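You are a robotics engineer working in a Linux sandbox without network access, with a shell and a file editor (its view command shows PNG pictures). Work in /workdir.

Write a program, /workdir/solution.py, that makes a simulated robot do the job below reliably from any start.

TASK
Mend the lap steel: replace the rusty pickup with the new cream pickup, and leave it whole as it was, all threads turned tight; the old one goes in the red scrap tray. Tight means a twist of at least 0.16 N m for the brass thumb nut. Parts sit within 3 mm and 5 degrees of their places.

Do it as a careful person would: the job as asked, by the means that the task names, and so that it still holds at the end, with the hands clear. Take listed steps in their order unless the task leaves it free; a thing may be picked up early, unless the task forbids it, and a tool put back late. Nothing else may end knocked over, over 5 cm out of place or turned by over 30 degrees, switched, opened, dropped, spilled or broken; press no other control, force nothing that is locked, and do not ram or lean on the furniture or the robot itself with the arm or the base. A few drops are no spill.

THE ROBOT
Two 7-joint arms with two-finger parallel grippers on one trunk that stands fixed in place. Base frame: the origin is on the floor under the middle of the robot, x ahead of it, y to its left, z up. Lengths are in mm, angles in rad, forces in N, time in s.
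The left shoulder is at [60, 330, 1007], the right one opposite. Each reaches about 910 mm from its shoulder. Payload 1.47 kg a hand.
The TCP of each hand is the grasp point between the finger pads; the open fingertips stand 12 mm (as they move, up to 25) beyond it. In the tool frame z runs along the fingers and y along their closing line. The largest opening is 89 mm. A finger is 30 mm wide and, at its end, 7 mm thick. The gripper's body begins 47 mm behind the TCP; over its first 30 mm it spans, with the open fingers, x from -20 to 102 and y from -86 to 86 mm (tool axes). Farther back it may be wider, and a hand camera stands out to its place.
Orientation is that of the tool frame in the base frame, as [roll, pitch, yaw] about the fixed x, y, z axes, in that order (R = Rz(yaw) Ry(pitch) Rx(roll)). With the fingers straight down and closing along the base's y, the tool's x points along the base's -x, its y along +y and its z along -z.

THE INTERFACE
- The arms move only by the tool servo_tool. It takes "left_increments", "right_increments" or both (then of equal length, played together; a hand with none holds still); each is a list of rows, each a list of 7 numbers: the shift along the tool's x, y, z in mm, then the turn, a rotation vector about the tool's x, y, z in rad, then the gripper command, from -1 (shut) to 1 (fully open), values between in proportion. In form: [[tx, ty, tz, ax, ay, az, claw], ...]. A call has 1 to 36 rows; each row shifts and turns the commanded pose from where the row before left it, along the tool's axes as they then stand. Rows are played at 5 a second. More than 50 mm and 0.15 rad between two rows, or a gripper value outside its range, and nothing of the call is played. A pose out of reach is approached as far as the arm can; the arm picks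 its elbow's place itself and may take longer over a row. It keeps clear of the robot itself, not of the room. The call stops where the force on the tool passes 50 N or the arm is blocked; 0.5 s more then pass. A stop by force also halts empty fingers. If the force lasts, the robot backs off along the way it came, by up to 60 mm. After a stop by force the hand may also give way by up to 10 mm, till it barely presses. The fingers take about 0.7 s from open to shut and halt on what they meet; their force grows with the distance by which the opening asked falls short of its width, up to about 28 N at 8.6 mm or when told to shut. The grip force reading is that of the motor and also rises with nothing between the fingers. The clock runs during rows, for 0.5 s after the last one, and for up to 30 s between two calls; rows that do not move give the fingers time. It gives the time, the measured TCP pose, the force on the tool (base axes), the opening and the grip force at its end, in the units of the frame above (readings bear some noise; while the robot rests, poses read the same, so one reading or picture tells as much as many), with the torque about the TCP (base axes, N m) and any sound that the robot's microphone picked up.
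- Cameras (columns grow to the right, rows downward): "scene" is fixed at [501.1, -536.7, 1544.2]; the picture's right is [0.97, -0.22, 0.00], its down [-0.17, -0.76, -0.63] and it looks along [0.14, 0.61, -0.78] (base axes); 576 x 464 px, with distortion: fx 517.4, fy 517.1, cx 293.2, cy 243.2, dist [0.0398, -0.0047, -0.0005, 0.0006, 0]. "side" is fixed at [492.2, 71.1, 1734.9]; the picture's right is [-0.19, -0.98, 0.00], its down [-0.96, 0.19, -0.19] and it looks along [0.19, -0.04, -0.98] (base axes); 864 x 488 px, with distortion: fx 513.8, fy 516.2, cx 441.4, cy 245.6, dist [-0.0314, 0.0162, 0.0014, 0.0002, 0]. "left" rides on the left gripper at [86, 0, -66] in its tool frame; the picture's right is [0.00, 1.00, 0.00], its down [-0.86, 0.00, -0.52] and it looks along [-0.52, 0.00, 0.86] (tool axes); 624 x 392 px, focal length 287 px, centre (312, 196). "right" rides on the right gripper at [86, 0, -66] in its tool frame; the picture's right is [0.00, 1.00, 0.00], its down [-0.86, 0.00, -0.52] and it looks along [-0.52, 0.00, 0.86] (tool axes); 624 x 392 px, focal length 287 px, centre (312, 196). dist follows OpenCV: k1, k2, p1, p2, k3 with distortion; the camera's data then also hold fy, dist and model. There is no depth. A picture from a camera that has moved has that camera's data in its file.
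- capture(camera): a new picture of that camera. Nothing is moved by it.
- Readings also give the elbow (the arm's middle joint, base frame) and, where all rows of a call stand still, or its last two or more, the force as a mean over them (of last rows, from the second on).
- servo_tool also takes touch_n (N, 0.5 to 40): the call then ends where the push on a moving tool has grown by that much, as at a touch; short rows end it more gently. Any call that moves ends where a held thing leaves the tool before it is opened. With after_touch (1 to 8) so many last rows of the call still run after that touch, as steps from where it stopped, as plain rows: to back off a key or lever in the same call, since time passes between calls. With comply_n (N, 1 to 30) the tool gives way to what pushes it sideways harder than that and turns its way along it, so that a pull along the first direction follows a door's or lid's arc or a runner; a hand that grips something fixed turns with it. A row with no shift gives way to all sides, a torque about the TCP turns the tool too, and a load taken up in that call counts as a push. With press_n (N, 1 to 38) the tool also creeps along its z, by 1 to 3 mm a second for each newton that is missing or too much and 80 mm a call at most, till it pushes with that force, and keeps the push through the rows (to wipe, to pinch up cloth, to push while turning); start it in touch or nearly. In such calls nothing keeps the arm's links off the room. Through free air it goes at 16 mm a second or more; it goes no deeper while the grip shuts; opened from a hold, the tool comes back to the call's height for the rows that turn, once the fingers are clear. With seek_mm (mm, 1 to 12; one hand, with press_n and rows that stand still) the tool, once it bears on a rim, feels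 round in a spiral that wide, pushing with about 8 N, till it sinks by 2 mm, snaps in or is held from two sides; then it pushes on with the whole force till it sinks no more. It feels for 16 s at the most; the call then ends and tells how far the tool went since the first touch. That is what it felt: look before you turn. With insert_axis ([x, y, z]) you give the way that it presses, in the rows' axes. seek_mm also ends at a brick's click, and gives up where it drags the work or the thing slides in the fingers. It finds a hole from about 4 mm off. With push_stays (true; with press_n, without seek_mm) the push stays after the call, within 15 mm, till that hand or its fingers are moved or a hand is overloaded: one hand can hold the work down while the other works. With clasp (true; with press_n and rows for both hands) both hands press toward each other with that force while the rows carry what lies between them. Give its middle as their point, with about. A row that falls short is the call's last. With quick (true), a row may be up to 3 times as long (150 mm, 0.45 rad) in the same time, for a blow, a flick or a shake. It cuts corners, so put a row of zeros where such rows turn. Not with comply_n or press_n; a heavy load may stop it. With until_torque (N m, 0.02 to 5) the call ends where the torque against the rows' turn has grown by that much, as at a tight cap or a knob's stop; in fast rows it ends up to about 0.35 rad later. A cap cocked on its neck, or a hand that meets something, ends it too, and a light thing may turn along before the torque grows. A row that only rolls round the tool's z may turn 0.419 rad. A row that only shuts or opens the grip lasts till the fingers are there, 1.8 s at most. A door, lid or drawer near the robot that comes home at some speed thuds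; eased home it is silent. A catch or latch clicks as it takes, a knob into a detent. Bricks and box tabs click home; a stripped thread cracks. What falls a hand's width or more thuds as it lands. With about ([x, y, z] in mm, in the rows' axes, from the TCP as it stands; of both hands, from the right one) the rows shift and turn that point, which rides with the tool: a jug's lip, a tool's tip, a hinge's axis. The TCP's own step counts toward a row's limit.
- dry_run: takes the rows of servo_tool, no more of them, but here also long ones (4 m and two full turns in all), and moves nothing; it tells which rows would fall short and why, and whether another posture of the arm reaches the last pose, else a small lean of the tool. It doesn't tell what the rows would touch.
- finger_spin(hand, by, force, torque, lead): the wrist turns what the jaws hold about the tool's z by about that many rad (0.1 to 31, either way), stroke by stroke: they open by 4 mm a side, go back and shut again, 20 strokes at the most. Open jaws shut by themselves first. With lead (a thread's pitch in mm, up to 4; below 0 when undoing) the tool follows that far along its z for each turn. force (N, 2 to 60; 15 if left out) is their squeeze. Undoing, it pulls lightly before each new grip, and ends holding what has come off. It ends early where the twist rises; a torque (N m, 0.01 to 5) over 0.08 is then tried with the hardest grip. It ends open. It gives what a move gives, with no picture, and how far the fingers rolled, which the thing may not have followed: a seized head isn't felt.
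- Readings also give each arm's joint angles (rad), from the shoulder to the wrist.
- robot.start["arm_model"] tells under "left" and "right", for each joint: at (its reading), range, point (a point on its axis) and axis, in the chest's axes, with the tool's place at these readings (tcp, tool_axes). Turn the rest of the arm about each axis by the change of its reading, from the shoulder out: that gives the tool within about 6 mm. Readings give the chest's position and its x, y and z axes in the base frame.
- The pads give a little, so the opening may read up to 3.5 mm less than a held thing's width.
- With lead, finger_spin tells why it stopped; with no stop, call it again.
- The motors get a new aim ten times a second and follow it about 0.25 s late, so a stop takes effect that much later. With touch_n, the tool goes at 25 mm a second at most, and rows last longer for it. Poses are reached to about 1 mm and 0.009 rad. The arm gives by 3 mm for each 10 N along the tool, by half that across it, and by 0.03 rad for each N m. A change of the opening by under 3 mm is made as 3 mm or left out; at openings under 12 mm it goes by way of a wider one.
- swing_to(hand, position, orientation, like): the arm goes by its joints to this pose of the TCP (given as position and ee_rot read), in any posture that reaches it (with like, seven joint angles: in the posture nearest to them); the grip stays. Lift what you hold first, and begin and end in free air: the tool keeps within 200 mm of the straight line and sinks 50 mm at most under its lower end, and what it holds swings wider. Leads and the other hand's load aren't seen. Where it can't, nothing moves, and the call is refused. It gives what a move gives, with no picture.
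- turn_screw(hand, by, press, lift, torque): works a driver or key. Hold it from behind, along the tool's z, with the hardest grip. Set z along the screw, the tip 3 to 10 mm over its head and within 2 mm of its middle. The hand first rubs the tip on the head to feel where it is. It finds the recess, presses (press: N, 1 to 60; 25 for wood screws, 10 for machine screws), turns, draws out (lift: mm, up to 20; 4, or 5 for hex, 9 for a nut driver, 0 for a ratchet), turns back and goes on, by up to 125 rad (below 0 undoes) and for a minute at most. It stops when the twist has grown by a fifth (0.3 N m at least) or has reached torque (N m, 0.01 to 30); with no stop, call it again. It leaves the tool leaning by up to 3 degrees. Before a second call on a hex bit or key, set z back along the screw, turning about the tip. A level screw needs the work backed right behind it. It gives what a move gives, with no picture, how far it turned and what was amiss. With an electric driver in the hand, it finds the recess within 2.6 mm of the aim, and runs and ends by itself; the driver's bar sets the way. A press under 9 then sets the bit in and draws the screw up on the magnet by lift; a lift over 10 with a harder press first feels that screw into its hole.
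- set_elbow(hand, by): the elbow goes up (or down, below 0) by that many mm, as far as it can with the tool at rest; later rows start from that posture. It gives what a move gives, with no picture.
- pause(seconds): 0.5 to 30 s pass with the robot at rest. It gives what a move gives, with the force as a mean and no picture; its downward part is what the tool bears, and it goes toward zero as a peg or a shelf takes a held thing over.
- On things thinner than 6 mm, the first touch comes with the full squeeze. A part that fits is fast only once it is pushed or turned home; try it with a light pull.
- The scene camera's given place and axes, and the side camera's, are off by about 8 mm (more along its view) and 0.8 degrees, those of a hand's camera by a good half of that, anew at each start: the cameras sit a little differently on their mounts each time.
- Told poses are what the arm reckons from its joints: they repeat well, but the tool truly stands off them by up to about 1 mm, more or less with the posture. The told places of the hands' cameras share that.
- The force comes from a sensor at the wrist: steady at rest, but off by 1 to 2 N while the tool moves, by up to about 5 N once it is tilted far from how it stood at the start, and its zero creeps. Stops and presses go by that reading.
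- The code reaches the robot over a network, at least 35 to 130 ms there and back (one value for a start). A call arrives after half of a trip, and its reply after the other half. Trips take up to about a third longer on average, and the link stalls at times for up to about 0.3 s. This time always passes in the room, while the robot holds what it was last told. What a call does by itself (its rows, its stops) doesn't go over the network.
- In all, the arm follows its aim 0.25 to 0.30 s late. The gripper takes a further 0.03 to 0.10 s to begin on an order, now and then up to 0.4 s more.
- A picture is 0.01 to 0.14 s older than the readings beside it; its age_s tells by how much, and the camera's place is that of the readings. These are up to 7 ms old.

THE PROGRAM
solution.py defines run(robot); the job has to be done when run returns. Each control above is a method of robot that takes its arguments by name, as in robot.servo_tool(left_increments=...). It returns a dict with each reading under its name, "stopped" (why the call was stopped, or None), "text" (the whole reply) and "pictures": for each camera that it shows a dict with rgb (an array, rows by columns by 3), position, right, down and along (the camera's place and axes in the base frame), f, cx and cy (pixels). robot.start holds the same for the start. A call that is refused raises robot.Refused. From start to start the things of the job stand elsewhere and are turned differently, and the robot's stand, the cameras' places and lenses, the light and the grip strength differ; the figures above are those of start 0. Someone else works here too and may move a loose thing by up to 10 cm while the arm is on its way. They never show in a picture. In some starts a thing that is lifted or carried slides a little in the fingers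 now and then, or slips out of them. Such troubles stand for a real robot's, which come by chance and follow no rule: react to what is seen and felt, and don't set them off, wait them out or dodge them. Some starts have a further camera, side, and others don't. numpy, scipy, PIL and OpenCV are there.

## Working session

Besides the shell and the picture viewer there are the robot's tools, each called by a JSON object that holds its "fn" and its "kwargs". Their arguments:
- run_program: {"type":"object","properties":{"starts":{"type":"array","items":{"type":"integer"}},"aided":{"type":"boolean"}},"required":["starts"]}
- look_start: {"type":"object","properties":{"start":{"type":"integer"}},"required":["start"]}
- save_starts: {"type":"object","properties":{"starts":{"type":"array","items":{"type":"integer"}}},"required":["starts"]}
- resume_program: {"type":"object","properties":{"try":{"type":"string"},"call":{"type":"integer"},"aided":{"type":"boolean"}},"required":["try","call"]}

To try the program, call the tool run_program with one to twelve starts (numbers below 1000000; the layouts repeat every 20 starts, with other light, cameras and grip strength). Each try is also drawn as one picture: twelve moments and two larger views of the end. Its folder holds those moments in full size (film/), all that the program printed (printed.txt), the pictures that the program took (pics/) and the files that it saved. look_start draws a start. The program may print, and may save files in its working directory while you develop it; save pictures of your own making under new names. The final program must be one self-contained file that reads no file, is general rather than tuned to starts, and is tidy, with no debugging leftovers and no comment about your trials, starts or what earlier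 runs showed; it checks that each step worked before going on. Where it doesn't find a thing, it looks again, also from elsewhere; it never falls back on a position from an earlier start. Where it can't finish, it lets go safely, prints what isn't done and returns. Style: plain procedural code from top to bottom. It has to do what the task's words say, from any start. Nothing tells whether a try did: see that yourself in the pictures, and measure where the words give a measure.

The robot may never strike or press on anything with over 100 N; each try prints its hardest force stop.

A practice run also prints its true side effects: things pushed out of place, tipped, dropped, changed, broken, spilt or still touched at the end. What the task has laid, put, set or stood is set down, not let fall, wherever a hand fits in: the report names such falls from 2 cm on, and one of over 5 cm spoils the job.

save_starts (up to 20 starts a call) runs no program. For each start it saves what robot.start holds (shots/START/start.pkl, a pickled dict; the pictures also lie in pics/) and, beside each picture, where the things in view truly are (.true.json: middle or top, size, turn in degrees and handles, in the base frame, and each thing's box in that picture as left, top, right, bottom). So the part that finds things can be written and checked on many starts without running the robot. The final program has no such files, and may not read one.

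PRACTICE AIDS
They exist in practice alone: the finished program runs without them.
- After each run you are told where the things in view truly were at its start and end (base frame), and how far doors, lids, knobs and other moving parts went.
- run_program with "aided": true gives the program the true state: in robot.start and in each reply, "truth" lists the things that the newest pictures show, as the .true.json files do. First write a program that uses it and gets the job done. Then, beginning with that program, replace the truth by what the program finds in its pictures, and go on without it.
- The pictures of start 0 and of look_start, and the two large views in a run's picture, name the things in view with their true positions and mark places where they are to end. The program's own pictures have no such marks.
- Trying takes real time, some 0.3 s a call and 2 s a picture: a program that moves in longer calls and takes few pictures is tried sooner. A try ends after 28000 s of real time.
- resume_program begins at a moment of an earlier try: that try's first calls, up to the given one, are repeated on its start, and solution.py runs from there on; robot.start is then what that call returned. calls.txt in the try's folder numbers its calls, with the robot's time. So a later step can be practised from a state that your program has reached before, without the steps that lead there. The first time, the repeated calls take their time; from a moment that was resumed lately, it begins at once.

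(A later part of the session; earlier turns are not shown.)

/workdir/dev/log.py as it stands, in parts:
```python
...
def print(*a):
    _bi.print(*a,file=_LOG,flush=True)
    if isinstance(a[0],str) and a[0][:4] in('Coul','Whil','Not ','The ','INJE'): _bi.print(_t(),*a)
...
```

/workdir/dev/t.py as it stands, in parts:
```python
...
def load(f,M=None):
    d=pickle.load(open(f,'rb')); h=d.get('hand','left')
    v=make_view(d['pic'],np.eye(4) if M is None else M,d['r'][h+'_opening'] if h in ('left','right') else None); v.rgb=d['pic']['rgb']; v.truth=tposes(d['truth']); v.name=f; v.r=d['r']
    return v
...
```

```bash
cd /workdir && ls runs/022_start16; grep -v '^       fit' runs/022_start16/log.txt | cut -c1-260 | awk '$1>=430' | head -150
```

```text
calls.txt
film
film.png
log.txt
p001.pkl
p002.pkl
p003.pkl
p004.pkl
p005.pkl
p006.pkl
p007.pkl
p008.pkl
p009.pkl
p010.pkl
p011.pkl
p012.pkl
p013.pkl
p014.pkl
p015.pkl
p016.pkl
p017.pkl
p018.pkl
p019.pkl
p020.pkl
p021.pkl
p022.pkl
p023.pkl
p024.pkl
p025.pkl
p026.pkl
p027.pkl
p028.pkl
p029.pkl
p030.pkl
p031.pkl
p032.pkl
p033.pkl
p034.pkl
p035.pkl
p036.pkl
p037.pkl
p038.pkl
p039.pkl
p040.pkl
p041.pkl
p042.pkl
p043.pkl
p044.pkl
p045.pkl
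p046.pkl
p047.pkl
p048.pkl
p049.pkl
p050.pkl
p051.pkl
p052.pkl
p053.pkl
p054.pkl
p055.pkl
p056.pkl
p057.pkl
p058.pkl
p059.pkl
p060.pkl
p061.pkl
p062.pkl
p063.pkl
p064.pkl
p065.pkl
p066.pkl
p067.pkl
p068.pkl
p069.pkl
p070.pkl
p071.pkl
pics
printed.txt
solution.py
INJECT nut [578.1 279.  780.4   0.1  -0.1  -5.4]
Could not yet take the nut off: the nut slipped from the fingers.
       NO  nut [520.4 247.4 737.3   0.1  -0.1 106.8] moved 3.4 sup 0.45 merit -13 marks -1.00 col -1.00 | true [519.0, 246.0, 740.0] -13.0 180
       NO  nut [508.8 222.9 751.2  84.1   0.  155.3] moved 2.2 sup 0.30 merit -66 marks -1.00 col -1.00 | true [519.0, 246.0, 740.0] -13.0 180
       NO  nut [508.1 223.2 750.8 -84.1  -0.  -26.2] moved 1.6 sup 0.35 merit -50 marks -1.00 col -1.00 | true [519.0, 246.0, 740.0] -13.0 180
       NO  nut [525.8 252.  776.1 164.    6.  -33.2] moved 7.7 sup 0.60 merit 24 marks -1.00 col -1.00 | true [519.0, 246.0, 740.0] -13.0 180
       NO  nut [503.5 243.6 726.6 -12.6  28.7 -13. ] moved 7.7 sup 0.48 merit -5 marks -1.00 col -1.00 | true [519.0, 246.0, 740.0] -13.0 180
       NO  nut [513.5 245.3 732.3   8.1  -5.4 145.1] moved 3.6 sup 0.38 merit -29 marks -1.00 col -1.00 | true [519.0, 246.0, 740.0] -13.0 180
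       NO  nut [667.3 199.  788.4  -7.   -6.2   1. ] moved 6.5 sup 0.22 merit -72 marks -1.00 col -1.00 | true [519.0, 246.0, 740.0] -13.0 180
       NO  nut [532.8 246.8 759.4 -83.5   6.4  72.7] moved 8.7 sup 0.21 merit -98 marks -1.00 col -1.00 | true [519.0, 246.0, 740.0] -13.0 180
       NO  nut [519.4 245.  737.6   1.5   4.6  75.2] moved 3.9 sup 0.46 merit -11 marks -1.00 col -1.00 | true [519.0, 246.0, 740.0] -13.0 180
       NO  nut [502.3 260.3 759.1 111.    6.4  73.5] moved 7.9 sup 0.17 merit -110 marks -1.00 col -1.00 | true [519.0, 246.0, 740.0] -13.0 180
       NO  nut [578.9 280.4 740.   -2.    0.5  -5.3] moved 1.7 sup 0.00 merit -132 marks -1.00 col -1.00 | true [519.0, 246.0, 740.0] -13.0 180
INJECT nut [530.9 159.5 822.  176.   29.  167.9]
Could not yet take the nut off: the nut slipped from the fingers.
       NO  nut [ 538.5  200.6  737.    -0.1   -0.1 -110.7] moved 3.8 sup 0.45 merit -13 marks -1.00 col -1.00 | true [537.0, 200.0, 740.0] -148.0 180
       NO  nut [538.4 227.2 751.3  84.2   0.   -2.7] moved 2.0 sup 0.25 merit -84 marks -1.00 col -1.00 | true [537.0, 200.0, 740.0] -148.0 180
       NO  nut [ 535.   227.2  751.3  -84.3    0.  -176.1] moved 2.1 sup 0.27 merit -76 marks -1.00 col -1.00 | true [537.0, 200.0, 740.0] -148.0 180
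       NO  nut [533.8 205.1 732.8   3.2   9.4 -15.1] moved 4.7 sup 0.43 merit -17 marks -1.00 col -1.00 | true [537.0, 200.0, 740.0] -148.0 180
       NO  nut [ 534.   212.7  738.1  -12.8   18.5 -105.6] moved 3.4 sup 0.37 merit -31 marks -1.00 col -1.00 | true [537.0, 200.0, 740.0] -148.0 180
       NO  nut [667.5 210.3 786.3  -6.2  -2.6  -0.1] moved 10.5 sup 0.19 merit -48 marks -1.00 col -1.00 | true [537.0, 200.0, 740.0] -148.0 180
       NO  nut [527.6 177.7 759.8 -84.1   1.6 -19.7] moved 7.0 sup 0.20 merit -105 marks -1.00 col -1.00 | true [537.0, 200.0, 740.0] -148.0 180
       NO  nut [538.3 201.2 736.8   1.1   0.4 -16.7] moved 8.4 sup 0.42 merit -21 marks -1.00 col -1.00 | true [537.0, 200.0, 740.0] -148.0 180
       NO  nut [540.2 212.7 766.   99.1   0.7 -15.5] moved 5.6 sup 0.19 merit -108 marks -1.00 col -1.00 | true [537.0, 200.0, 740.0] -148.0 180
       NO  nut [528.2 147.6 807.1 167.2  41.9 150.9] moved 8.8 sup 0.16 merit -125 marks -1.00 col -1.00 | true [537.0, 200.0, 740.0] -148.0 180
       NO  nut [560.9  84.3 759.4 144.   71.3  89.3] moved 9.7 sup 0.51 merit 1 marks -1.00 col -1.00 | true [571.0, 71.0, 732.0] 40.0 84
       NO  nut [571.4  68.7 736.8  -0.    0.    0.5] moved 5.6 sup 0.39 merit -16 marks -1.00 col -1.00 | true [571.0, 71.0, 732.0] 40.0 84
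INJECT old pickup [622.9 174.2 790.3   0.2   0.2   0.1]
Could not yet put the old pickup in the tray: the old pickup slipped from the fingers.
       NO  old pickup [598.2 181.1 738.9   0.1  -0.1 116.5] moved 1.1 sup 0.63 merit 95 marks 0.01 col -1.00 | true [598.0, 180.0, 740.0] 26.0 180
       NO  old pickup [598.2 181.1 738.9  -0.1   0.1 -63.5] moved 4.0 sup 0.63 merit 91 marks 0.00 col -1.00 | true [598.0, 180.0, 740.0] 26.0 180
       NO  old pickup [588.5 176.3 749.4  84.6   0.9 116.8] moved 2.1 sup 0.69 merit 95 marks 0.25 col -1.00 | true [598.0, 180.0, 740.0] 26.0 180
       NO  old pickup [733.8 201.  765.4  -0.3   6.3  -1.8] moved 6.5 sup 0.49 merit -5 marks 0.09 col -1.00 | true [598.0, 180.0, 740.0] 26.0 180
       NO  old pickup [598.2 181.1 739.    0.3   0.2 116.6] moved 4.9 sup 0.63 merit 93 marks 0.00 col -1.00 | true [598.0, 180.0, 740.0] 26.0 180
       NO  old pickup [610.7 173.5 760.6   1.7   8.3  -6.5] moved 6.1 sup 0.10 merit -319 marks 0.08 col -1.00 | true [598.0, 180.0, 740.0] 26.0 180
  445 LOOK 30 left approach
  450 set_jaws left [587.5 202.8 769.8] F [ 0.5 -1.3  0.9] M [0.26, 0.02, 0.02] op 23.9 28.3 j [0.609, 0.478, 1.702] 
  453 carry left [588.4 193.4 816.2] F [-0.2 -1.   0.8] M [0.18, -0.01, 0.02] op 0.0 18.2 j [0.457, 0.522, 1.834] stopped in row 5 (left hand): the held thing left the tool; the commanded pose is now the measured one
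Could not yet put the old pickup in the tray: the old pickup slipped from the fingers.
  455 set_jaws left [588.2 193.5 816.3] F [-0.1 -1.3  0.8] M [0.2, 0.0, 0.03] op 41.6 0.0 j [0.459, 0.522, 1.831] 
  460 LOOK 31 left look_at
  464 LOOK 32 left look_at
  467 LOOK 33 left look_at
  467 HUNT old pickup 3 0 [598.4 181.9 740.    0.    0.  116.7]
  467 HUNT old pickup 3 1.5707963267948966 [588.8 176.8 752.2  90.    0.  116. ]
  467 HUNT old pickup 3 -1.5707963267948966 [608.4 186.8 752.2 -90.    0.  118.3]
  467 HUNT old pickup 3 3.141592653589793 [598.6 182.1 762.7 180.    0.  116.4]
  467 HUNT old pickup 3 None [ 595.2  184.   764.5 -171.5  -11.8  -63.3] [ 600.6  177.7  760.7 -176.4  -15.8  112.4]
       NO  old pickup [598.3 181.5 739.6   0.1  -0.  117.2] moved 0.6 sup 0.62 merit 90 marks 0.01 col -1.00 | true [598.0, 181.0, 740.0] 27.0 180
       NO  old pickup [598.5 181.2 739.9   0.5   1.7 117.4] moved 3.2 sup 0.63 merit 94 marks 0.01 col -1.00 | true [598.0, 181.0, 740.0] 27.0 180
       NO  old pickup [598.3 181.6 739.5   0.7   0.3 -62.9] moved 5.4 sup 0.59 merit 66 marks 0.01 col -1.00 | true [598.0, 181.0, 740.0] 27.0 180
       NO  old pickup [734.7 198.7 764.9  -7.1   3.6  -1.1] moved 7.3 sup 0.43 merit -36 marks 0.12 col -1.00 | true [598.0, 181.0, 740.0] 27.0 180
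       NO  old pickup [598.5 181.2 739.9  -0.2  -1.8 -62.6] moved 3.1 sup 0.62 merit 90 marks 0.01 col -1.00 | true [598.0, 181.0, 740.0] 27.0 180
  467 PINNED old pickup (array([598.3, 181.5, 750.5]), np.float64(180.0)) ([598.0, 181.0, 751.0], 180)
  467 SQUARE right old pickup None
  467 SQUARE left old pickup None
  467 ANYGRIP old pickup [ 598.4  181.5  761.8 -179.9   -0.   117.2] left [ 586.5  204.7  770.4 -179.9   17.2  117.2] 24 0.2s
  483 LOOK 34 left approach
  488 set_jaws left [586.7 203.6 769.9] F [-0.4 -1.1  0.5] M [0.17, -0.05, 0.04] op 23.9 28.0 j [0.681, 0.492, 1.658] 
  496 carry left [606.4 -31.9 847.6] F [ 1.1  1.3 -1.2] M [-0.08, 0.05, 0.0] op 23.9 28.9 j [-0.52, 1.494, 2.005] 
  496 LOOK 35 left put_on_table
       NO  old pickup [617.1 -14.4 815.3 179.2 -82.5  58.5] moved 15.3 sup 0.43 merit -8 marks -1.00 col -1.00 | true [632.0, 10.0, 785.0] -31.0 55
       NO  old pickup [603.5 -36.2 818.6 175.6 -86.   62.4] moved 11.7 sup 0.39 merit -9 marks -1.00 col -1.00 | true [632.0, 10.0, 785.0] -31.0 55
  502 LOWER old pickup gap -4.2 aside [-0.4  0.5]
  504 set_jaws left [605.  -31.5 800.1] F [ 1.1  1.1 -0.2] M [-0.05, 0.05, 0.03] op 41.2 0.1 j [-0.504, 1.484, 2.046] 
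  506 LOOK 36 left release
       NO  old pickup [ 610.3  -25.2  773.8 -179.1  -83.4   55.2] moved 3.4 sup 0.44 merit -12 marks -1.00 col -1.00 | true [623.0, -3.0, 740.0] -31.0 0
  506 SQUARE right old pickup [  0.    0.   36.5 180.    0.    0. ]
  506 SQUARE left old pickup None
  518 LOOK 37 right approach
  523 set_jaws right [623.4  -3.3 775.3] F [-0.3  0.3  0.4] M [-0.03, -0.04, -0.01] op 23.9 27.6 j [-0.956, 1.197, -0.047] 
  530 carry right [ 595.  -200.6  816.9] F [ 0.   0.5 -0.6] M [-0.08, 0.01, -0.02] op 23.9 27.8 j [-0.986, 1.145, -0.738] 
  530 LOOK 38 right put_into
  535 lower right [ 595.3 -201.3  782.8] F [0.2 0.  0.7] M [-0.09, 0.01, -0.02] op 23.9 28.3 j [-1.04, 1.091, -0.709] stopped in row 11 (right hand): the force on the tool change
  535 LOWER old pickup gap 2.3 aside [ 0.2 -0.1]
  537 set_jaws right [ 595.3 -201.3  782.8] F [0.  0.2 0.3] M [-0.04, 0.0, -0.02] op 41.2 0.0 j [-1.04, 1.091, -0.709] 
  539 LOOK 39 right release
  539 STEP fit the new pickup
  539 SQUARE left new pickup [  0.    0.   36.5 180.    0.    0. ]
  539 SQUARE right new pickup None
  548 LOOK 40 left approach
       NO  new pickup [556.4 149.1 740.3   0.   -0.   30.8] moved 6.9 sup 0.25 merit -87 marks 0.16 col -1.00 | true [559.0, 143.0, 740.0] 133.0 0
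  548 SQUARE left new pickup [  0.    0.   36.5 180.    0.    0. ]
  548 SQUARE right new pickup None
  552 LOOK 41 left approach
  557 set_jaws left [559.3 143.8 776.2] F [-0.2 -0.7 -0.2] M [0.11, -0.02, 0.0] op 23.9 27.8 j [-0.696, 0.824, 1.564] 
INJECT new pickup [558.6 143.6 770.7  -0.1   0.   42.7]
Could not yet fit the new pickup: the new pickup slipped from the fingers.
  566 LOOK 42 left look_at
  569 LOOK 43 left look_at
  572 LOOK 44 left look_at
  572 HUNT new pickup 3 0 [ 559.   144.9  740.     0.     0.  -138.5]
  572 HUNT new pickup 3 1.5707963267948966 [552.  152.5 752.2  90.    0.   41.6]
  572 HUNT new pickup 3 -1.5707963267948966 [566.2 135.8 752.2 -90.    0.   42.5] [ 552.6  154.2  752.2  -90.    -0.  -137.1]
  572 HUNT new pickup 3 3.141592653589793 [559.7 145.3 762.7 180.    0.   42. ]
  572 HUNT new pickup 3 None [559.9 147.4 763.7 172.4   7.3  42.4] [ 560.1  142.6  739.8   11.1   -2.5 -138.6]
       NO  new pickup [551.7 152.7 747.7  77.7   2.4  43.1] moved 1.5 sup 0.75 merit 139 marks 0.38 col -1.00 | true [559.0, 144.0, 740.0] 133.0 0
       NO  new pickup [733.6 200.9 765.4   0.1   8.1  -0. ] moved 6.5 sup 0.37 merit -34 marks 0.19 col -1.00 | true [559.0, 144.0, 740.0] 133.0 0
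  572 PINNED new pickup (array([559.2, 144.7, 750.7]), np.float64(0.0)) ([559.0, 144.0, 751.0], 0)
  572 SQUARE left new pickup [  0.    0.   36.5 180.    0.    0. ]
  572 SQUARE right new pickup None
  584 LOOK 45 left approach
  589 set_jaws left [558.6 145.1 776.1] F [-0.2 -0.7  0. ] M [0.14, -0.02, 0.01] op 23.9 27.7 j [-0.675, 0.819, 1.548] 
  593 carry left [605.5 173.3 817.1] F [-0.1 -1.1 -1.2] M [0.14, -0.02, 0.0] op 23.9 27.7 j [-0.742, 1.009, 0.747] 
  597 carry left [735.4 174.3 828.2] F [-0.3 -0.5 -1.3] M [0.06, -0.06, 0.0] op 23.9 27.8 j [-0.78, 1.332, 0.527] 
  599 carry left [735.6 200.9 828.1] F [-0.1 -0.9 -1.4] M [0.13, -0.03, 0.01] op 23.9 28.0 j [-0.782, 1.307, 0.496] 
  599 LOOK 46 left put_into
  604 lower left [735.7 201.  808.2] F [ 0.1 -1.2  0.4] M [0.13, 0.04, 0.0] op 23.9 28.3 j [-0.773, 1.272, 0.501] stopped in row 13 (left hand): the force on the tool changed
  604 LOWER new pickup gap 0.5 aside [ 0.3 -0.3]
  606 set_jaws left [735.7 201.  808.3] F [ 0.2 -0.9 -0.3] M [0.13, 0.01, 0.01] op 41.2 0.0 j [-0.773, 1.272, 0.501] 
  608 LOOK 47 left release
  608 STEP put the hand rest back
  608 SQUARE left hand rest [  0.    0.   33.7 180.   -2.9   0. ]
  608 SQUARE right hand rest None
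  612 LOOK 48 left approach
  617 set_jaws left [735.3 117.4 814.6] F [-0.1 -1.  -0.3] M [0.14, 0.03, 0.02] op 35.7 27.9 j [-0.853, 1.271, 0.62] 
  622 carry left [735.6 200.5 834.8] F [-0.1 -1.3 -1.1] M [0.17, -0.05, 0.01] op 35.7 27.5 j [-0.85, 1.269, 0.545] 
  622 LOOK 49 left put_into
  627 lower left [735.4 200.7 814.8] F [-0.5 -0.4  0.5] M [0.06, -0.08, 0.03] op 35.7 28.2 j [-0.871, 1.229, 0.559] stopped in row 12 (left hand): the force on the tool changed
  627 LOWER hand rest gap 0.2 aside [ 0.5 -0.3]
  629 set_jaws left [734.2 200.8 814.9] F [ 0.  -0.8 -0.3] M [0.11, -0.01, 0.01] op 52.7 0.1 j [-0.873, 1.225, 0.562] 
  630 LOOK 50 left release
  630 STEP screw the nut tight
  635 LOOK 51 left look_at
  639 LOOK 52 left look_at
  643 LOOK 53 left look_at
  643 HUNT nut 3 0 [577.2  65.5 740.    0.    0.  128.6]
  643 HUNT nut 3 1.47 [560.7  86.8 749.3  84.2  -0.   36.1]
  643 HUNT nut 3 -1.47 [ 561.    87.5  749.3  -84.2   -0.  -145.7]
  643 HUNT nut 3 3.141592653589793 [ 577.2   63.9  777.1 -180.     0.  -152. ]
  643 HUNT nut 3 None [ 561.4   87.   743.5  -68.3    4.9 -143.9]
       NO  nut [576.2  67.7 737.7   0.1  -0.1 128.4] moved 3.4 sup 0.13 merit -109 marks -1.00 col -1.00 | true [571.0, 71.0, 732.0] 40.0 84
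       NO  nut [ 578.6   66.6  774.3 -180.    -0.2 -152.4] moved 4.1 sup 0.23 merit -79 marks -1.00 col -1.00 | true [571.0, 71.0, 732.0] 40.0 84
       NO  nut [668.  206.3 785.8   0.8   1.8   1. ] moved 6.4 sup 0.22 merit -51 marks -1.00 col -1.00 | true [571.0, 71.0, 732.0] 40.0 84
       NO  nut [ 577.5   63.9  734.    30.8    3.7 -144.9] moved 4.4 sup 0.27 merit -81 marks -1.00 col -1.00 | true [571.0, 71.0, 732.0] 40.0 84
       NO  nut [ 578.9   54.5  754.4  103.5    8.1 -154.6] moved 5.2 sup 0.36 merit -55 marks -1.00 col -1.00 | true [571.0, 71.0, 732.0] 40.0 84
       NO  nut [ 561.8   74.7  771.1 -147.1   11.4 -137.9] moved 6.1 sup 0.35 merit -57 marks -1.00 col -1.00 | true [571.0, 71.0, 732.0] 40.0 84
  643 PINNED nut (array([571.3,  72.3, 751.1]), np.float64(84.0)) ([571.0, 71.0, 751.0], 84)
  643 SQUARE left nut None
  643 SQUARE right nut None
  643 ANYGRIP nut [560.7  87.4 749.2  84.2  -0.   35.1] left [ 581.5   57.9  769.4 -180.    17.2  -54.9] 24 0.2s
  653 LOOK 54 left approach
  658 set_jaws left [580.   57.4 769.3] F [-0.9 -0.2 -0.8] M [0.03, -0.06, -0.01] op 23.5 27.7 j [-1.415, 1.829, 0.115] 
Could not yet screw the nut tight: the nut slipped from the fingers.
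  662 set_jaws left [580.5  57.  785.9] F [-0.6 -0.8  2.7] M [-0.03, 0.04, 0.01] op 41.2 0.7 j [-1.398, 1.848, 0.112] 
  670 LOOK 55 left look_at
  674 LOOK 56 left look_at
  678 LOOK 57 left look_at
  678 HUNT nut 3 0 [559.1  60.6 740.    0.    0.  138.2]
  678 HUNT nut 3 1.47 [543.7  82.2 749.3  84.2  -0.   34.4]
```

```bash
cd /workdir && cut -c1-240 runs/022_start16/log.txt | grep -v '^      ' | awk '$1+0>=660 || /Could|While|Not /' | head -90; cat runs/022_start16/printed.txt | tail -30
```

```text
Could not yet take the nut off: the nut slipped from the fingers.
Could not yet take the nut off: the nut slipped from the fingers.
Could not yet put the old pickup in the tray: the old pickup slipped from the fingers.
Could not yet put the old pickup in the tray: the old pickup slipped from the fingers.
Could not yet fit the new pickup: the new pickup slipped from the fingers.
Could not yet screw the nut tight: the nut slipped from the fingers.
  662 set_jaws left [580.5  57.  785.9] F [-0.6 -0.8  2.7] M [-0.03, 0.04, 0.01] op 41.2 0.7 j [-1.398, 1.848, 0.112] 
  670 LOOK 55 left look_at
  674 LOOK 56 left look_at
  678 LOOK 57 left look_at
  678 HUNT nut 3 0 [559.1  60.6 740.    0.    0.  138.2]
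  678 HUNT nut 3 1.47 [543.7  82.2 749.3  84.2  -0.   34.4]
  678 HUNT nut 3 -1.47 [ 544.    83.1  749.3  -84.2    0.  -147.1]
  678 HUNT nut 3 3.141592653589793 [ 559.8   59.1  777.1  180.     0.  -152.3]
  678 HUNT nut 3 None [ 544.9   82.5  744.2  -63.8   32.9 -133.5] [ 564.2   56.6  770.5 -170.9    8.6    8.3]
  678 PINNED nut (array([553.8,  67.5, 750.8]), np.float64(84.0)) ([554.0, 66.0, 751.0], 84)
  678 SQUARE left nut None
  678 SQUARE right nut None
  678 ANYGRIP nut [543.7  82.9 748.9  84.3  -0.   33.2] left [ 563.5   52.7  769.1 -180.    17.2  -56.8] 24 0.2s
  690 LOOK 58 left approach
  695 set_jaws left [563.4  53.7 769.1] F [-0.7  0.1 -0.9] M [0.03, -0.09, -0.02] op 23.5 27.7 j [-1.342, 1.772, 0.143] 
  699 carry left [561.2  39.3 812.8] F [ 0.2  0.2 -1.6] M [0.02, 0.01, 0.01] op 23.5 27.9 j [-1.646, 2.046, 0.74] 
Could not yet screw the nut tight: the left arm did not get there (it fell short).
  700 carry left [561.2  39.5 812.4] F [-0.1  0.1 -1.6] M [0.02, -0.02, 0.0] op 23.5 27.9 j [-1.646, 2.046, 0.761] 
While setting down: the left arm did not get there (it fell short).
  704 let_go left [561.3  39.7 771.8] F [ 0.1  0.5 -0.6] M [-0.03, -0.02, 0.01] op 23.5 27.9 j [-1.672, 1.983, 0.775] stopped in row 16 (left hand): the force on the tool changed
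  706 set_jaws left [561.2  39.6 772.4] F [1.  0.2 0.7] M [-0.02, -0.07, 0.0] op 41.6 0.0 j [-1.674, 1.983, 0.778] 
While letting go: the left arm did not get there (it fell short).
Could not yet screw the nut tight: the left arm did not get there (it fell short).
  715 LOOK 59 left look_at
  719 LOOK 60 left look_at
  724 LOOK 61 left look_at
  724 HUNT nut 3 0 [567.3  58.8 740.    0.    0.   55.1]
  724 HUNT nut 3 1.47 [542.3  71.5 749.3  84.2   0.   61.5]
  724 HUNT nut 3 -1.47 [ 542.3   71.9  749.3  -84.2    0.  -120.2]
  724 HUNT nut 3 3.141592653589793 [ 566.5   58.2  777.1  180.     0.  -134.5]
  724 HUNT nut 3 None [ 543.    72.6  744.4  -72.5   25.5 -115.4] [573.8  59.7 730.5 -11.5  13.3 152.7]
  724 PINNED nut (array([557.8,  62.5, 751.3]), np.float64(82.0)) ([558.0, 61.0, 751.0], 84)
  724 SQUARE left nut None
  724 SQUARE right nut None
  724 ANYGRIP nut [542.   71.9 748.8  81.7 -22.6  62.6] left [ 572.9   53.5  770.  -179.7   17.2  -30.5] 24 0.3s
  735 LOOK 62 left approach
  740 set_jaws left [573.3  53.5 770.4] F [-0.5  0.  -1. ] M [0.0, 0.0, 0.01] op 23.5 27.8 j [-1.272, 1.77, 0.508] 
  745 carry left [567.9  36.6 816.1] F [-0.1  0.6 -2. ] M [-0.03, -0.01, 0.01] op 23.5 27.7 j [-1.576, 2.005, 1.052] 
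Could not yet screw the nut tight: the left arm did not get there (it fell short).
  746 carry left [568.4  38.6 815.9] F [-0.5  0.4 -1.7] M [-0.02, -0.07, -0.02] op 23.5 27.7 j [-1.58, 2.005, 1.077] 
While setting down: the left arm did not get there (it fell short).
  750 let_go left [568.3  38.  774.8] F [ 0.   0.3 -1.6] M [0.0, -0.01, 0.0] op 23.5 27.6 j [-1.606, 1.943, 1.089] stopped in row 16 (left hand): the force on the tool changed
  752 set_jaws left [568.5  38.1 774.9] F [ 0.3  0.4 -1.1] M [-0.01, 0.03, 0.02] op 40.3 0.0 j [-1.606, 1.943, 1.089] 
While letting go: the left arm did not get there (it fell short).
Could not yet screw the nut tight: the left arm did not get there (it fell short).
  760 LOOK 63 left look_at
  764 LOOK 64 left look_at
  769 LOOK 65 left look_at
  769 HUNT nut 3 0 [567.   52.2 740.    0.    0.  135.4]
  769 HUNT nut 3 1.47 [540.2  55.8 749.3  84.2  -0.   80.6]
  769 HUNT nut 3 -1.47 [ 540.2   56.3  749.3  -84.2    0.  -101. ]
  769 HUNT nut 3 3.141592653589793 [571.   50.3 777.1 180.    0.   27.8]
  769 HUNT nut 3 None [ 541.3   57.2  744.8  -70.3   12.4 -100.5] [541.   56.2 759.  130.7  57.2 115.9]
  769 PINNED nut (array([558.1,  52.4, 751.5]), np.float64(84.0)) ([559.0, 51.0, 751.0], 84)
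  769 SQUARE left nut None
  769 SQUARE right nut None
  769 ANYGRIP nut [ 540.    56.3  749.6  -84.2   -0.  -102.2] left [575.3  48.7 769.8 180.   17.2 -12.2] 24 0.2s
  780 LOOK 66 left approach
  785 set_jaws left [575.9  49.8 769.3] F [-0.6  0.1 -0.9] M [0.02, -0.07, 0.0] op 23.9 28.2 j [-1.288, 1.756, 0.82] 
  790 carry left [568.5  31.5 819.6] F [ 0.   0.6 -2. ] M [-0.03, -0.02, 0.01] op 23.9 28.2 j [-1.58, 1.99, 1.37] 
Could not yet screw the nut tight: the left arm did not get there (it fell short).
  791 carry left [568.3  32.2 819. ] F [-0.5  0.3 -1.9] M [0.02, -0.08, -0.01] op 23.9 27.7 j [-1.58, 1.993, 1.389] 
While setting down: the left arm did not get there (it fell short).
  795 let_go left [568.   32.2 777.7] F [-0.6  0.2 -1.4] M [0.01, -0.03, 0.0] op 23.5 28.1 j [-1.611, 1.927, 1.41] stopped in row 16 (left hand): the force on the tool changed
  796 set_jaws left [568.   32.2 777.7] F [-0.4  0.4 -1.3] M [0.01, -0.06, 0.0] op 40.3 0.0 j [-1.611, 1.927, 1.41] 
While letting go: the left arm did not get there (it fell short).
  804 LOOK 67 left look_at
  804 HUNT nut 1 None [548.1  52.6 828.2 170.4  22.7 166.9] [ 566.2   57.   799.7   -9.8   16.5 -177. ]
  808 LOOK 68 left look_at
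  811 LOOK 69 left look_at
  815 LOOK 70 left look_at
  815 HUNT nut 3 0 [565.2  56.8 740.    0.    0.  116.4]
  815 HUNT nut 3 1.47 [538.4  52.3 749.3  84.2   0.   99.8]
  815 HUNT nut 3 -1.47 [537.8  52.7 749.3 -84.2  -0.  -81.1]
  815 HUNT nut 3 3.141592653589793 [ 566.5   56.1  777.1 -180.     0.   -92.7]
  815 HUNT nut 3 None [568.8  56.5 767.5 171.9  -2.9 -95. ] [540.5  53.8 740.2 -54.3  32.4 -62. ]
  815 PINNED nut (array([556.2,  55.6, 750. ]), np.float64(84.0)) ([556.0, 55.0, 751.0], 84)
  815 SQUARE left nut None
  815 SQUARE right nut None
  815 ANYGRIP nut [537.9  53.  748.1  84.3  -0.   98.1] left [ 574.4   58.2  770.7 -180.    17.2    8.1] 24 0.3s
  827 LOOK 71 left approach
  832 set_jaws left [573.6  58.6 770.1] F [-1.  -0.5 -1. ] M [0.09, -0.09, -0.01] op 23.5 27.0 j [-1.216, 1.646, 1.168] 
  837 carry left [562.6  25.3 826.2] F [-0.3  0.4 -2.1] M [0.03, -0.08, -0.01] op 23.5 27.9 j [-1.628, 1.981, 1.812] 
Could not yet screw the nut tight: the left arm did not get there (it fell short).
  307 INJECT nut [530.9 159.5 822.  176.   29.  167.9]
  309 Could not yet take the nut off: the nut slipped from the fingers.
  416 INJECT old pickup [622.9 174.2 790.3   0.2   0.2   0.1]
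  417 Could not yet put the old pickup in the tray: the old pickup slipped from the fingers.
  453 Could not yet put the old pickup in the tray: the old pickup slipped from the fingers.
  560 INJECT new pickup [558.6 143.6 770.7  -0.1   0.   42.7]
  562 Could not yet fit the new pickup: the new pickup slipped from the fingers.
  660 Could not yet screw the nut tight: the nut slipped from the fingers.
  699 Could not yet screw the nut tight: the left arm did not get there (it fell short).
  700 While setting down: the left arm did not get there (it fell short).
  708 While letting go: the left arm did not get there (it fell short).
  710 Could not yet screw the nut tight: the left arm did not get there (it fell short).
  745 Could not yet screw the nut tight: the left arm did not get there (it fell short).
  746 While setting down: the left arm did not get there (it fell short).
  754 While letting go: the left arm did not get there (it fell short).
  756 Could not yet screw the nut tight: the left arm did not get there (it fell short).
  790 Could not yet screw the nut tight: the left arm did not get there (it fell short).
  791 While setting down: the left arm did not get there (it fell short).
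  799 While letting go: the left arm did not get there (it fell short).
  837 Could not yet screw the nut tight: the left arm did not get there (it fell short).
  838 While setting down: the left arm did not get there (it fell short).
  846 While letting go: the left arm did not get there (it fell short).
  846 Not done: screw the nut tight.
  847 Could not yet clear the hands: the left arm did not get there (it fell short).
  849 Could not yet clear the hands: the left arm did not get there (it fell short).
  850 Could not yet clear the hands: the left arm did not get there (it fell short).
  850 Could not yet clear the hands: the left arm did not get there (it fell short).
  851 Could not yet clear the hands: the left arm did not get there (it fell short).
  852 Could not yet clear the hands: the left arm did not get there (it fell short).
  853 Could not yet clear the hands: the left arm did not get there (it fell short).
```

View /workdir/runs/022_start16/film.png

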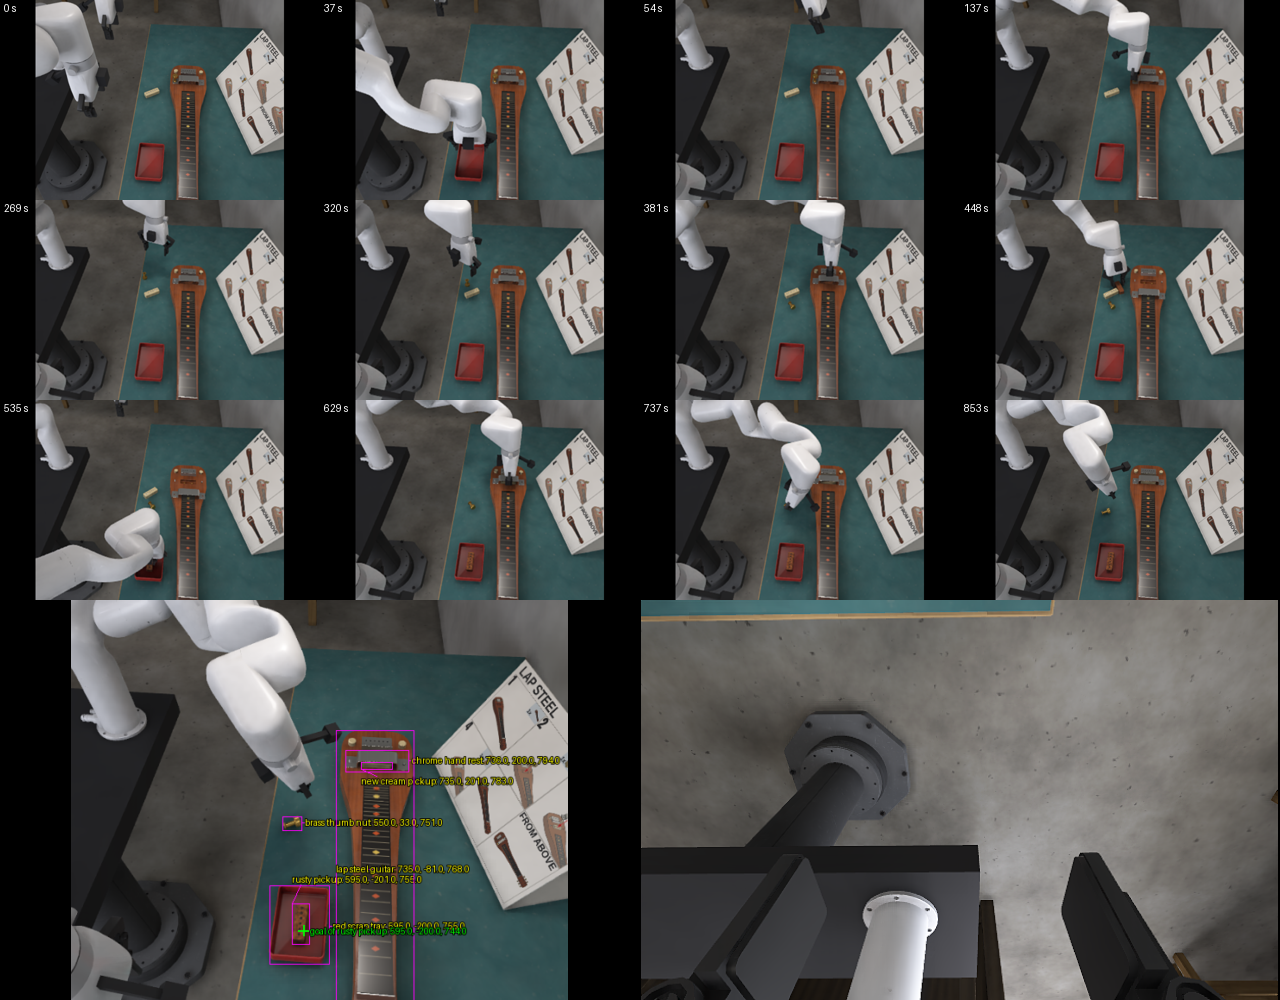

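```bash
cd /workdir && python3 - <<'E'
import pickle,numpy as np
np.set_printoptions(precision=2,suppress=True,linewidth=200)
for n in range(1,72):
    d=pickle.load(open('runs/022_start16/p%03d.pkl'%n,'rb')); r=d['r']
    if d['hand']=='left': print(n,d['by'],round(r['t']),np.array(r['left_position']),np.array(r['left_ee_rot']),np.array(r['left_joint angles']),np.array(r['left_elbow']))
E
tail -20 runs/022_start16/calls.txt | cut -c1-300; python3 -c "
import pickle,pprint
s=pickle.load(open('/workdir/shots/0/start.pkl','rb')); pprint.pprint(s['arm_model'])"
```

```text
5 look_at 54 [ 684.7  209.8 1087.2] [ 3.14 -0.45 -0.19] [ 0.13  0.2   0.07  1.62 -0.02  0.87  0.01] [ 168.   312.1 1284.1]
6 look_at 58 [734.6 195.  889. ] [ 3.14 -0.    1.15] [ 0.26  0.9  -0.12  0.94  0.09  1.31  1.31] [ 314.   269.  1150.2]
7 look_at 61 [700.8 205.2 906.5] [-3.14 -0.35 -0.19] [ 0.1   0.45  0.11  1.75 -0.09  0.59  0.06] [ 231.9  307.  1248.9]
8 look_at 65 [735.9 200.7 888.4] [ 3.14 -0.   -1.54] [ 0.03  0.92  0.32  0.93 -0.26  1.33 -1.25] [ 323.   306.1 1144.9]
9 approach 68 [671.5 201.6 874.5] [ 3.14 -0.   -0.2 ] [ 0.12  0.61  0.11  1.46 -0.07  1.07  0.04] [ 267.9  298.  1217. ]
10 centre_on_nut 71 [671.5 200.5 833.1] [ 3.14  0.   -0.21] [ 0.13  0.66  0.1   1.5  -0.07  0.98  0.04] [ 279.   296.1 1206.2]
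11 centre_on_nut 137 [670.9 200.5 836.1] [-3.13 -0.    2.93] [ 0.57  0.72 -0.48  1.49  0.38  1.03  2.92] [ 265.   228.  1196.9]
12 centre_on_nut 211 [671.6 200.7 839.3] [-3.14  0.01  2.92] [ 0.58  0.7  -0.49  1.5   0.37  1.02  2.92] [ 262.   228.2 1200.1]
13 look_at 269 [576.8 275.2 903.9] [3.14 0.   1.25] [ 0.26  0.23 -0.16  1.95  0.04  0.97  1.33] [ 175.   308.1 1281. ]
14 look_at 272 [542.3 282.3 921.6] [-3.14 -0.34 -0.1 ] [ 0.22 -0.09 -0.12  2.41 -0.02  0.48  0.02] [  85.9  331.1 1303.9]
15 look_at 276 [577.5 281.6 904. ] [ 3.14  0.   -1.45] [ 0.17  0.23 -0.08  1.94  0.02  0.97 -1.37] [ 176.9  313.9 1280.1]
17 look_at 320 [539.5 146.6 909. ] [-3.14  0.    0.99] [ 0.15  0.21  0.23  1.96 -0.05  0.98  1.4 ] [ 167.1  302.1 1283. ]
18 look_at 323 [506.6 162.9 927.2] [-3.14 -0.35 -0.36] [ 0.13 -0.13  0.23  2.43  0.06  0.49 -0.05] [  70.   317.  1303.8]
19 look_at 326 [541.1 152.9 909. ] [-3.14  0.   -1.71] [ 0.13  0.2   0.24  1.97 -0.06  0.97 -1.31] [ 167.   304.1 1283.9]
23 approach 382 [733.  199.7 857.7] [-3.14 -0.05 -0.  ] [ 0.11  0.84  0.14  1.14 -0.13  1.12  0.26] [ 311.1  294.9 1163.9]
24 put_into 392 [733.7 117.2 823.3] [-3.14 -0.05 -0.  ] [ 0.24  0.99  0.13  0.98 -0.14  1.14  0.37] [ 324.2  257.9 1124.9]
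25 release 399 [733.9 117.2 857.2] [-3.14 -0.04 -0.01] [ 0.24  0.98  0.14  0.89 -0.13  1.24  0.35] [ 323.   256.9 1125.9]
26 approach 403 [735.8 201.1 849.4] [-3.14  0.   -0.01] [ 0.12  0.92  0.13  1.01 -0.11  1.22  0.23] [ 321.9  292.  1143.1]
27 look_at 422 [603.2 170.9 907.3] [ 3.14 -0.01  1.07] [ 0.29  0.37 -0.    1.74 -0.    1.03  1.36] [ 207.7  286.  1261.1]
28 look_at 425 [570.5 184.6 923.8] [ 3.14 -0.35 -0.28] [ 0.15  0.05  0.13  2.25  0.    0.5  -0.01] [ 124.1  314.1 1297.1]
29 look_at 429 [605.1 177.7 906.7] [-3.14 -0.   -1.63] [ 0.06  0.38  0.24  1.73 -0.1   1.04 -1.29] [ 214.9  307.9 1259.8]
30 approach 445 [581.1 215.  808.2] [-3.14  0.3   2.04] [ 0.26  0.36 -0.1   2.12  0.55  0.55  1.75] [ 207.9  295.9 1263.1]
31 look_at 460 [598.3 168.3 899.7] [ 3.14 -0.    1.06] [ 0.38  0.37 -0.1   1.76  0.04  1.01  1.33] [ 204.8  278.  1262.1]
32 look_at 464 [565.5 180.7 917.2] [-3.14 -0.35 -0.29] [ 0.25  0.05  0.03  2.26 -0.    0.48  0.  ] [ 124.   312.  1297.1]
33 look_at 467 [599.9 173.8 899.1] [ 3.13  0.   -1.64] [ 0.14  0.38  0.16  1.75 -0.07  1.02 -1.31] [ 213.   299.2 1259.9]
34 approach 483 [580.5 214.9 807.9] [-3.14  0.3   2.04] [ 0.33  0.36 -0.17  2.13  0.59  0.55  1.73] [ 206.1  289.1 1263.1]
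35 put_on_table 496 [606.4 -31.9 847.6] [ 3.13 -1.15  1.01] [ 1.18  1.24 -0.59  0.9  -0.52  1.49  2.  ] [ 199.1   72.2 1061. ]
36 release 506 [586.5 -62.3 815.6] [-3.14 -1.15  1.  ] [ 1.15  1.42 -0.58  0.61 -0.48  1.63  2.  ] [ 208.2   71.9 1006.9]
40 approach 548 [562.7 146.3 817. ] [-3.14  0.01  0.51] [ 2.67 -0.64 -2.21  1.92 -0.64  0.92  1.29] [ 257.   384.  1224.2]
41 approach 552 [559.5 143.5 816.1] [3.14 0.   0.74] [ 2.69 -0.61 -2.24  1.94 -0.61  0.89  1.51] [ 252.8  377.9 1228. ]
42 look_at 566 [565.8 146.3 897. ] [-3.14 -0.    1.01] [ 2.66 -0.47 -2.18  1.85 -0.45  1.05  1.66] [ 222.   367.2 1254.1]
43 look_at 569 [533.2 160.2 914.2] [-3.14 -0.35 -0.35] [ 1.88 -0.33 -1.52  2.32 -0.63  0.56  0.45] [ 138.   402.9 1285. ]
44 look_at 572 [567.6 152.1 896.4] [-3.14 -0.   -1.69] [ 2.42 -0.77 -1.81  1.82 -0.81  1.23 -0.83] [ 253.9  432.  1207.9]
45 approach 584 [560.  144.4 815.7] [-3.14 -0.    0.74] [ 2.74 -0.58 -2.3   1.94 -0.57  0.88  1.48] [ 249.9  368.  1233. ]
46 put_into 599 [735.6 200.9 828.1] [ 3.13 -0.   -0.  ] [ 2.9  -1.11 -2.27  1.02 -0.78  1.31  0.5 ] [ 339.   357.1 1107.9]
47 release 608 [735.6 200.9 848.1] [-3.14 -0.    0.  ] [ 2.92 -1.08 -2.29  0.99 -0.76  1.35  0.49] [ 337.   349.9 1114.9]
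48 approach 612 [733.4 115.2 857.8] [ 3.13 -0.06 -0.01] [ 3.05 -1.11 -2.24  0.93 -0.81  1.34  0.59] [ 340.   313.1 1107. ]
49 put_into 622 [735.6 200.5 834.8] [-3.14 -0.05 -0.  ] [ 2.85 -1.08 -2.21  1.1  -0.85  1.27  0.55] [ 334.   368.  1116.1]
50 release 630 [731.8 201.1 854.9] [-3.14 -0.05 -0.  ] [ 2.83 -1.05 -2.19  1.11 -0.85  1.29  0.55] [ 330.1  371.2 1126. ]
51 look_at 635 [576.4  60.1 859.9] [-3.14  0.    0.87] [ 2.86 -0.73 -2.17  1.67 -0.66  1.11  1.76] [ 282.   348.  1205.1]
52 look_at 639 [546.2  79.1 877.7] [-3.14 -0.35 -0.48] [ 2.38 -0.63 -1.82  2.15 -1.04  0.68  0.7 ] [ 227.   420.8 1236. ]
53 look_at 643 [578.5  65.4 860.3] [ 3.14  0.   -1.83] [ 2.7  -0.99 -1.84  1.64 -0.99  1.31 -0.79] [ 311.   391.9 1154.9]
54 approach 653 [588.2  48.6 807.7] [ 3.13  0.29 -0.97] [ 3.03 -1.43 -1.61  1.15 -1.4   1.89  0.08] [ 353.9  309.8 1046.8]
55 look_at 670 [567.7  70.1 869.1] [3.14 0.   0.89] [ 2.63 -1.32 -1.5   1.66 -1.32  1.61  2.05] [ 333.   424.  1082.2]
56 look_at 674 [537.7  88.  888.1] [-3.14 -0.35 -0.47] [ 2.3  -1.41 -1.39  2.14 -1.6   1.41  0.86] [ 291.   510.1 1061.9]
57 look_at 678 [570.9  74.9 870. ] [ 3.14  0.   -1.82] [ 2.63 -1.38 -1.46  1.65 -1.37  1.67 -0.66] [ 335.2  426.  1068.2]
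58 approach 690 [569.5  42.5 806.5] [-3.14  0.3  -0.99] [ 3.01 -1.37 -1.68  1.24 -1.32  1.84  0.11] [ 353.2  315.8 1060. ]
59 look_at 715 [548.8  51.8 857.7] [-3.14 -0.    0.83] [ 2.65 -1.36 -1.49  1.7  -1.35  1.62  2.06] [ 337.2  418.  1072. ]
60 look_at 719 [520.1  71.3 875.7] [-3.14 -0.35 -0.52] [ 2.32 -1.44 -1.4   2.18 -1.64  1.41  0.88] [ 295.   506.  1053.9]
61 look_at 724 [552.   56.5 857.6] [ 3.14 -0.01 -1.86] [ 2.65 -1.41 -1.45  1.7  -1.39  1.66 -0.64] [ 338.   421.1 1059. ]
62 approach 735 [583.2  47.3 808.5] [-3.13  0.3  -0.53] [ 3.02 -1.38 -1.69  1.11 -1.22  1.82  0.46] [ 353.1  312.9 1056.1]
63 look_at 760 [554.3  44.4 859.3] [-3.14  0.    0.83] [ 2.7  -1.48 -1.4   1.66 -1.46  1.73  2.06] [ 345.  408. 1044.]
64 look_at 764 [524.7  65.6 876.4] [-3.14 -0.35 -0.52] [ 2.37 -1.55 -1.36  2.16 -1.7   1.51  0.87] [ 304.9  498.1 1025.1]
65 look_at 769 [557.   50.1 859. ] [ 3.14  0.   -1.87] [ 2.69 -1.47 -1.41  1.66 -1.46  1.73 -0.64] [ 344.   410.9 1044.1]
66 approach 780 [586.5  45.9 807.7] [-3.14  0.3  -0.21] [ 2.98 -1.46 -1.58  1.11 -1.27  1.83  0.77] [ 355.9  326.  1038.2]
67 look_at 804 [ 498.3   62.5 1044.3] [-3.14 -0.45 -0.55] [ 2.38 -1.35 -1.03  2.08 -1.44  1.62  0.84] [ 293.1  492.  1097.9]
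68 look_at 808 [553.6  51.4 916.8] [-3.14  0.    0.84] [ 2.68 -1.29 -1.41  1.61 -1.28  1.71  2.04] [ 333.1  407.9 1095. ]
69 look_at 811 [524.1  70.8 933.6] [-3.14 -0.35 -0.51] [ 2.36 -1.43 -1.26  2.11 -1.55  1.53  0.85] [ 300.   496.9 1064.1]
70 look_at 815 [556.5  57.3 916.7] [ 3.14  0.   -1.86] [ 2.69 -1.38 -1.34  1.61 -1.36  1.79 -0.66] [ 338.9  409.  1074.9]
71 approach 827 [586.4  59.4 809.8] [3.14 0.3  0.14] [ 2.85 -1.46 -1.59  1.24 -1.19  1.73  1.1 ] [ 353.8  364.  1038.9]
329 826.0 s servo_tool
330 827.3 s servo_tool
331 827.4 s capture
332 828.4 s servo_tool
333 830.5 s servo_tool
334 832.3 s servo_tool
335 834.0 s servo_tool
336 837.0 s servo_tool
337 838.1 s servo_tool
338 842.0 s servo_tool
339 843.9 s servo_tool
340 845.9 s servo_tool
341 846.8 s servo_tool
342 848.0 s servo_tool
343 848.8 s servo_tool
344 849.7 s servo_tool
345 850.5 s servo_tool
346 851.4 s servo_tool
347 852.2 s servo_tool
348 853.1 s servo_tool
{'left': {'at': [0.6072, -0.50702, -0.28658, 2.204, -0.1391, 1.42908, -2.76687],
          'axis': [[0.0, 0.0, -1.0],
                   [0.5705, 0.8213, 0.0],
                   [0.3988, -0.2771, -0.8742],
                   [0.3444, 0.9287, -0.1372],
                   [-0.9211, 0.3625, 0.1417],
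                   [0.3662, 0.9305, 0.0],
                   [0.0004, -0.0001, 1.0]],
          'point': [[60.0, 330.0, 0.0],
                    [60.0, 330.0, 0.0],
                    [-56.9, 411.2, 256.1],
                    [-12.2, 398.3, 280.6],
                    [317.3, 280.1, 308.0],
                    [317.3, 280.1, 308.0],
                    [388.0, 252.3, 211.0]],
          'range': [[-3.05433, 3.05433],
                    [-2.02458, 2.05949],
                    [-3.05433, 3.05433],
                    [-0.05236, 3.15905],
                    [-3.05433, 3.05433],
                    [-1.65806, 3.10669],
                    [-3.05433, 3.05433]],
          'slides': [False, False, False, False, False, False, False],
          'tcp': [387.9, 252.3, 61.2],
          'tool_axes': [[-1.0, 0.0002, 0.0004],
                        [0.0002, 1.0, 0.0001],
                        [-0.0004, 0.0001, -1.0]]},
 'right': {'at': [0.81699,
                  -0.15691,
                  -0.30578,
                  1.96821,
                  -0.04904,
                  1.32418,
                  -2.6145],
           'axis': [[0.0, 0.0, 1.0],
                    [-0.7291, 0.6844, 0.0],
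                    [-0.1069, -0.1139, 0.9877],
                    [-0.4919, 0.8694, 0.047],
                    [0.8381, 0.4874, -0.2449],
                    [-0.5029, 0.8644, -0.0006],
                    [-0.0004, -0.0009, -1.0]],
           'point': [[60.0, -330.0, 0.0],
                     [60.0, -330.0, 0.0],
                     [28.7, -363.4, 289.4],
                     [74.0, -338.1, 297.2],
                     [379.4, -164.9, 288.4],
                     [379.4, -164.9, 288.4],
                     [445.0, -126.8, 191.3]],
           'range': [[-3.05433, 3.05433],
                     [-2.02458, 2.05949],
                     [-3.05433, 3.05433],
                     [-0.05236, 3.15905],
                     [-3.05433, 3.05433],
                     [-1.65806, 3.10669],
                     [-3.05433, 3.05433]],
           'slides': [False, False, False, False, False, False, False],
           'tcp': [445.0, -126.9, 41.5],
           'tool_axes': [[-1.0, 0.0001, 0.0004],
                         [0.0001, 1.0, -0.0009],
                         [-0.0004, -0.0009, -1.0]]}}
```

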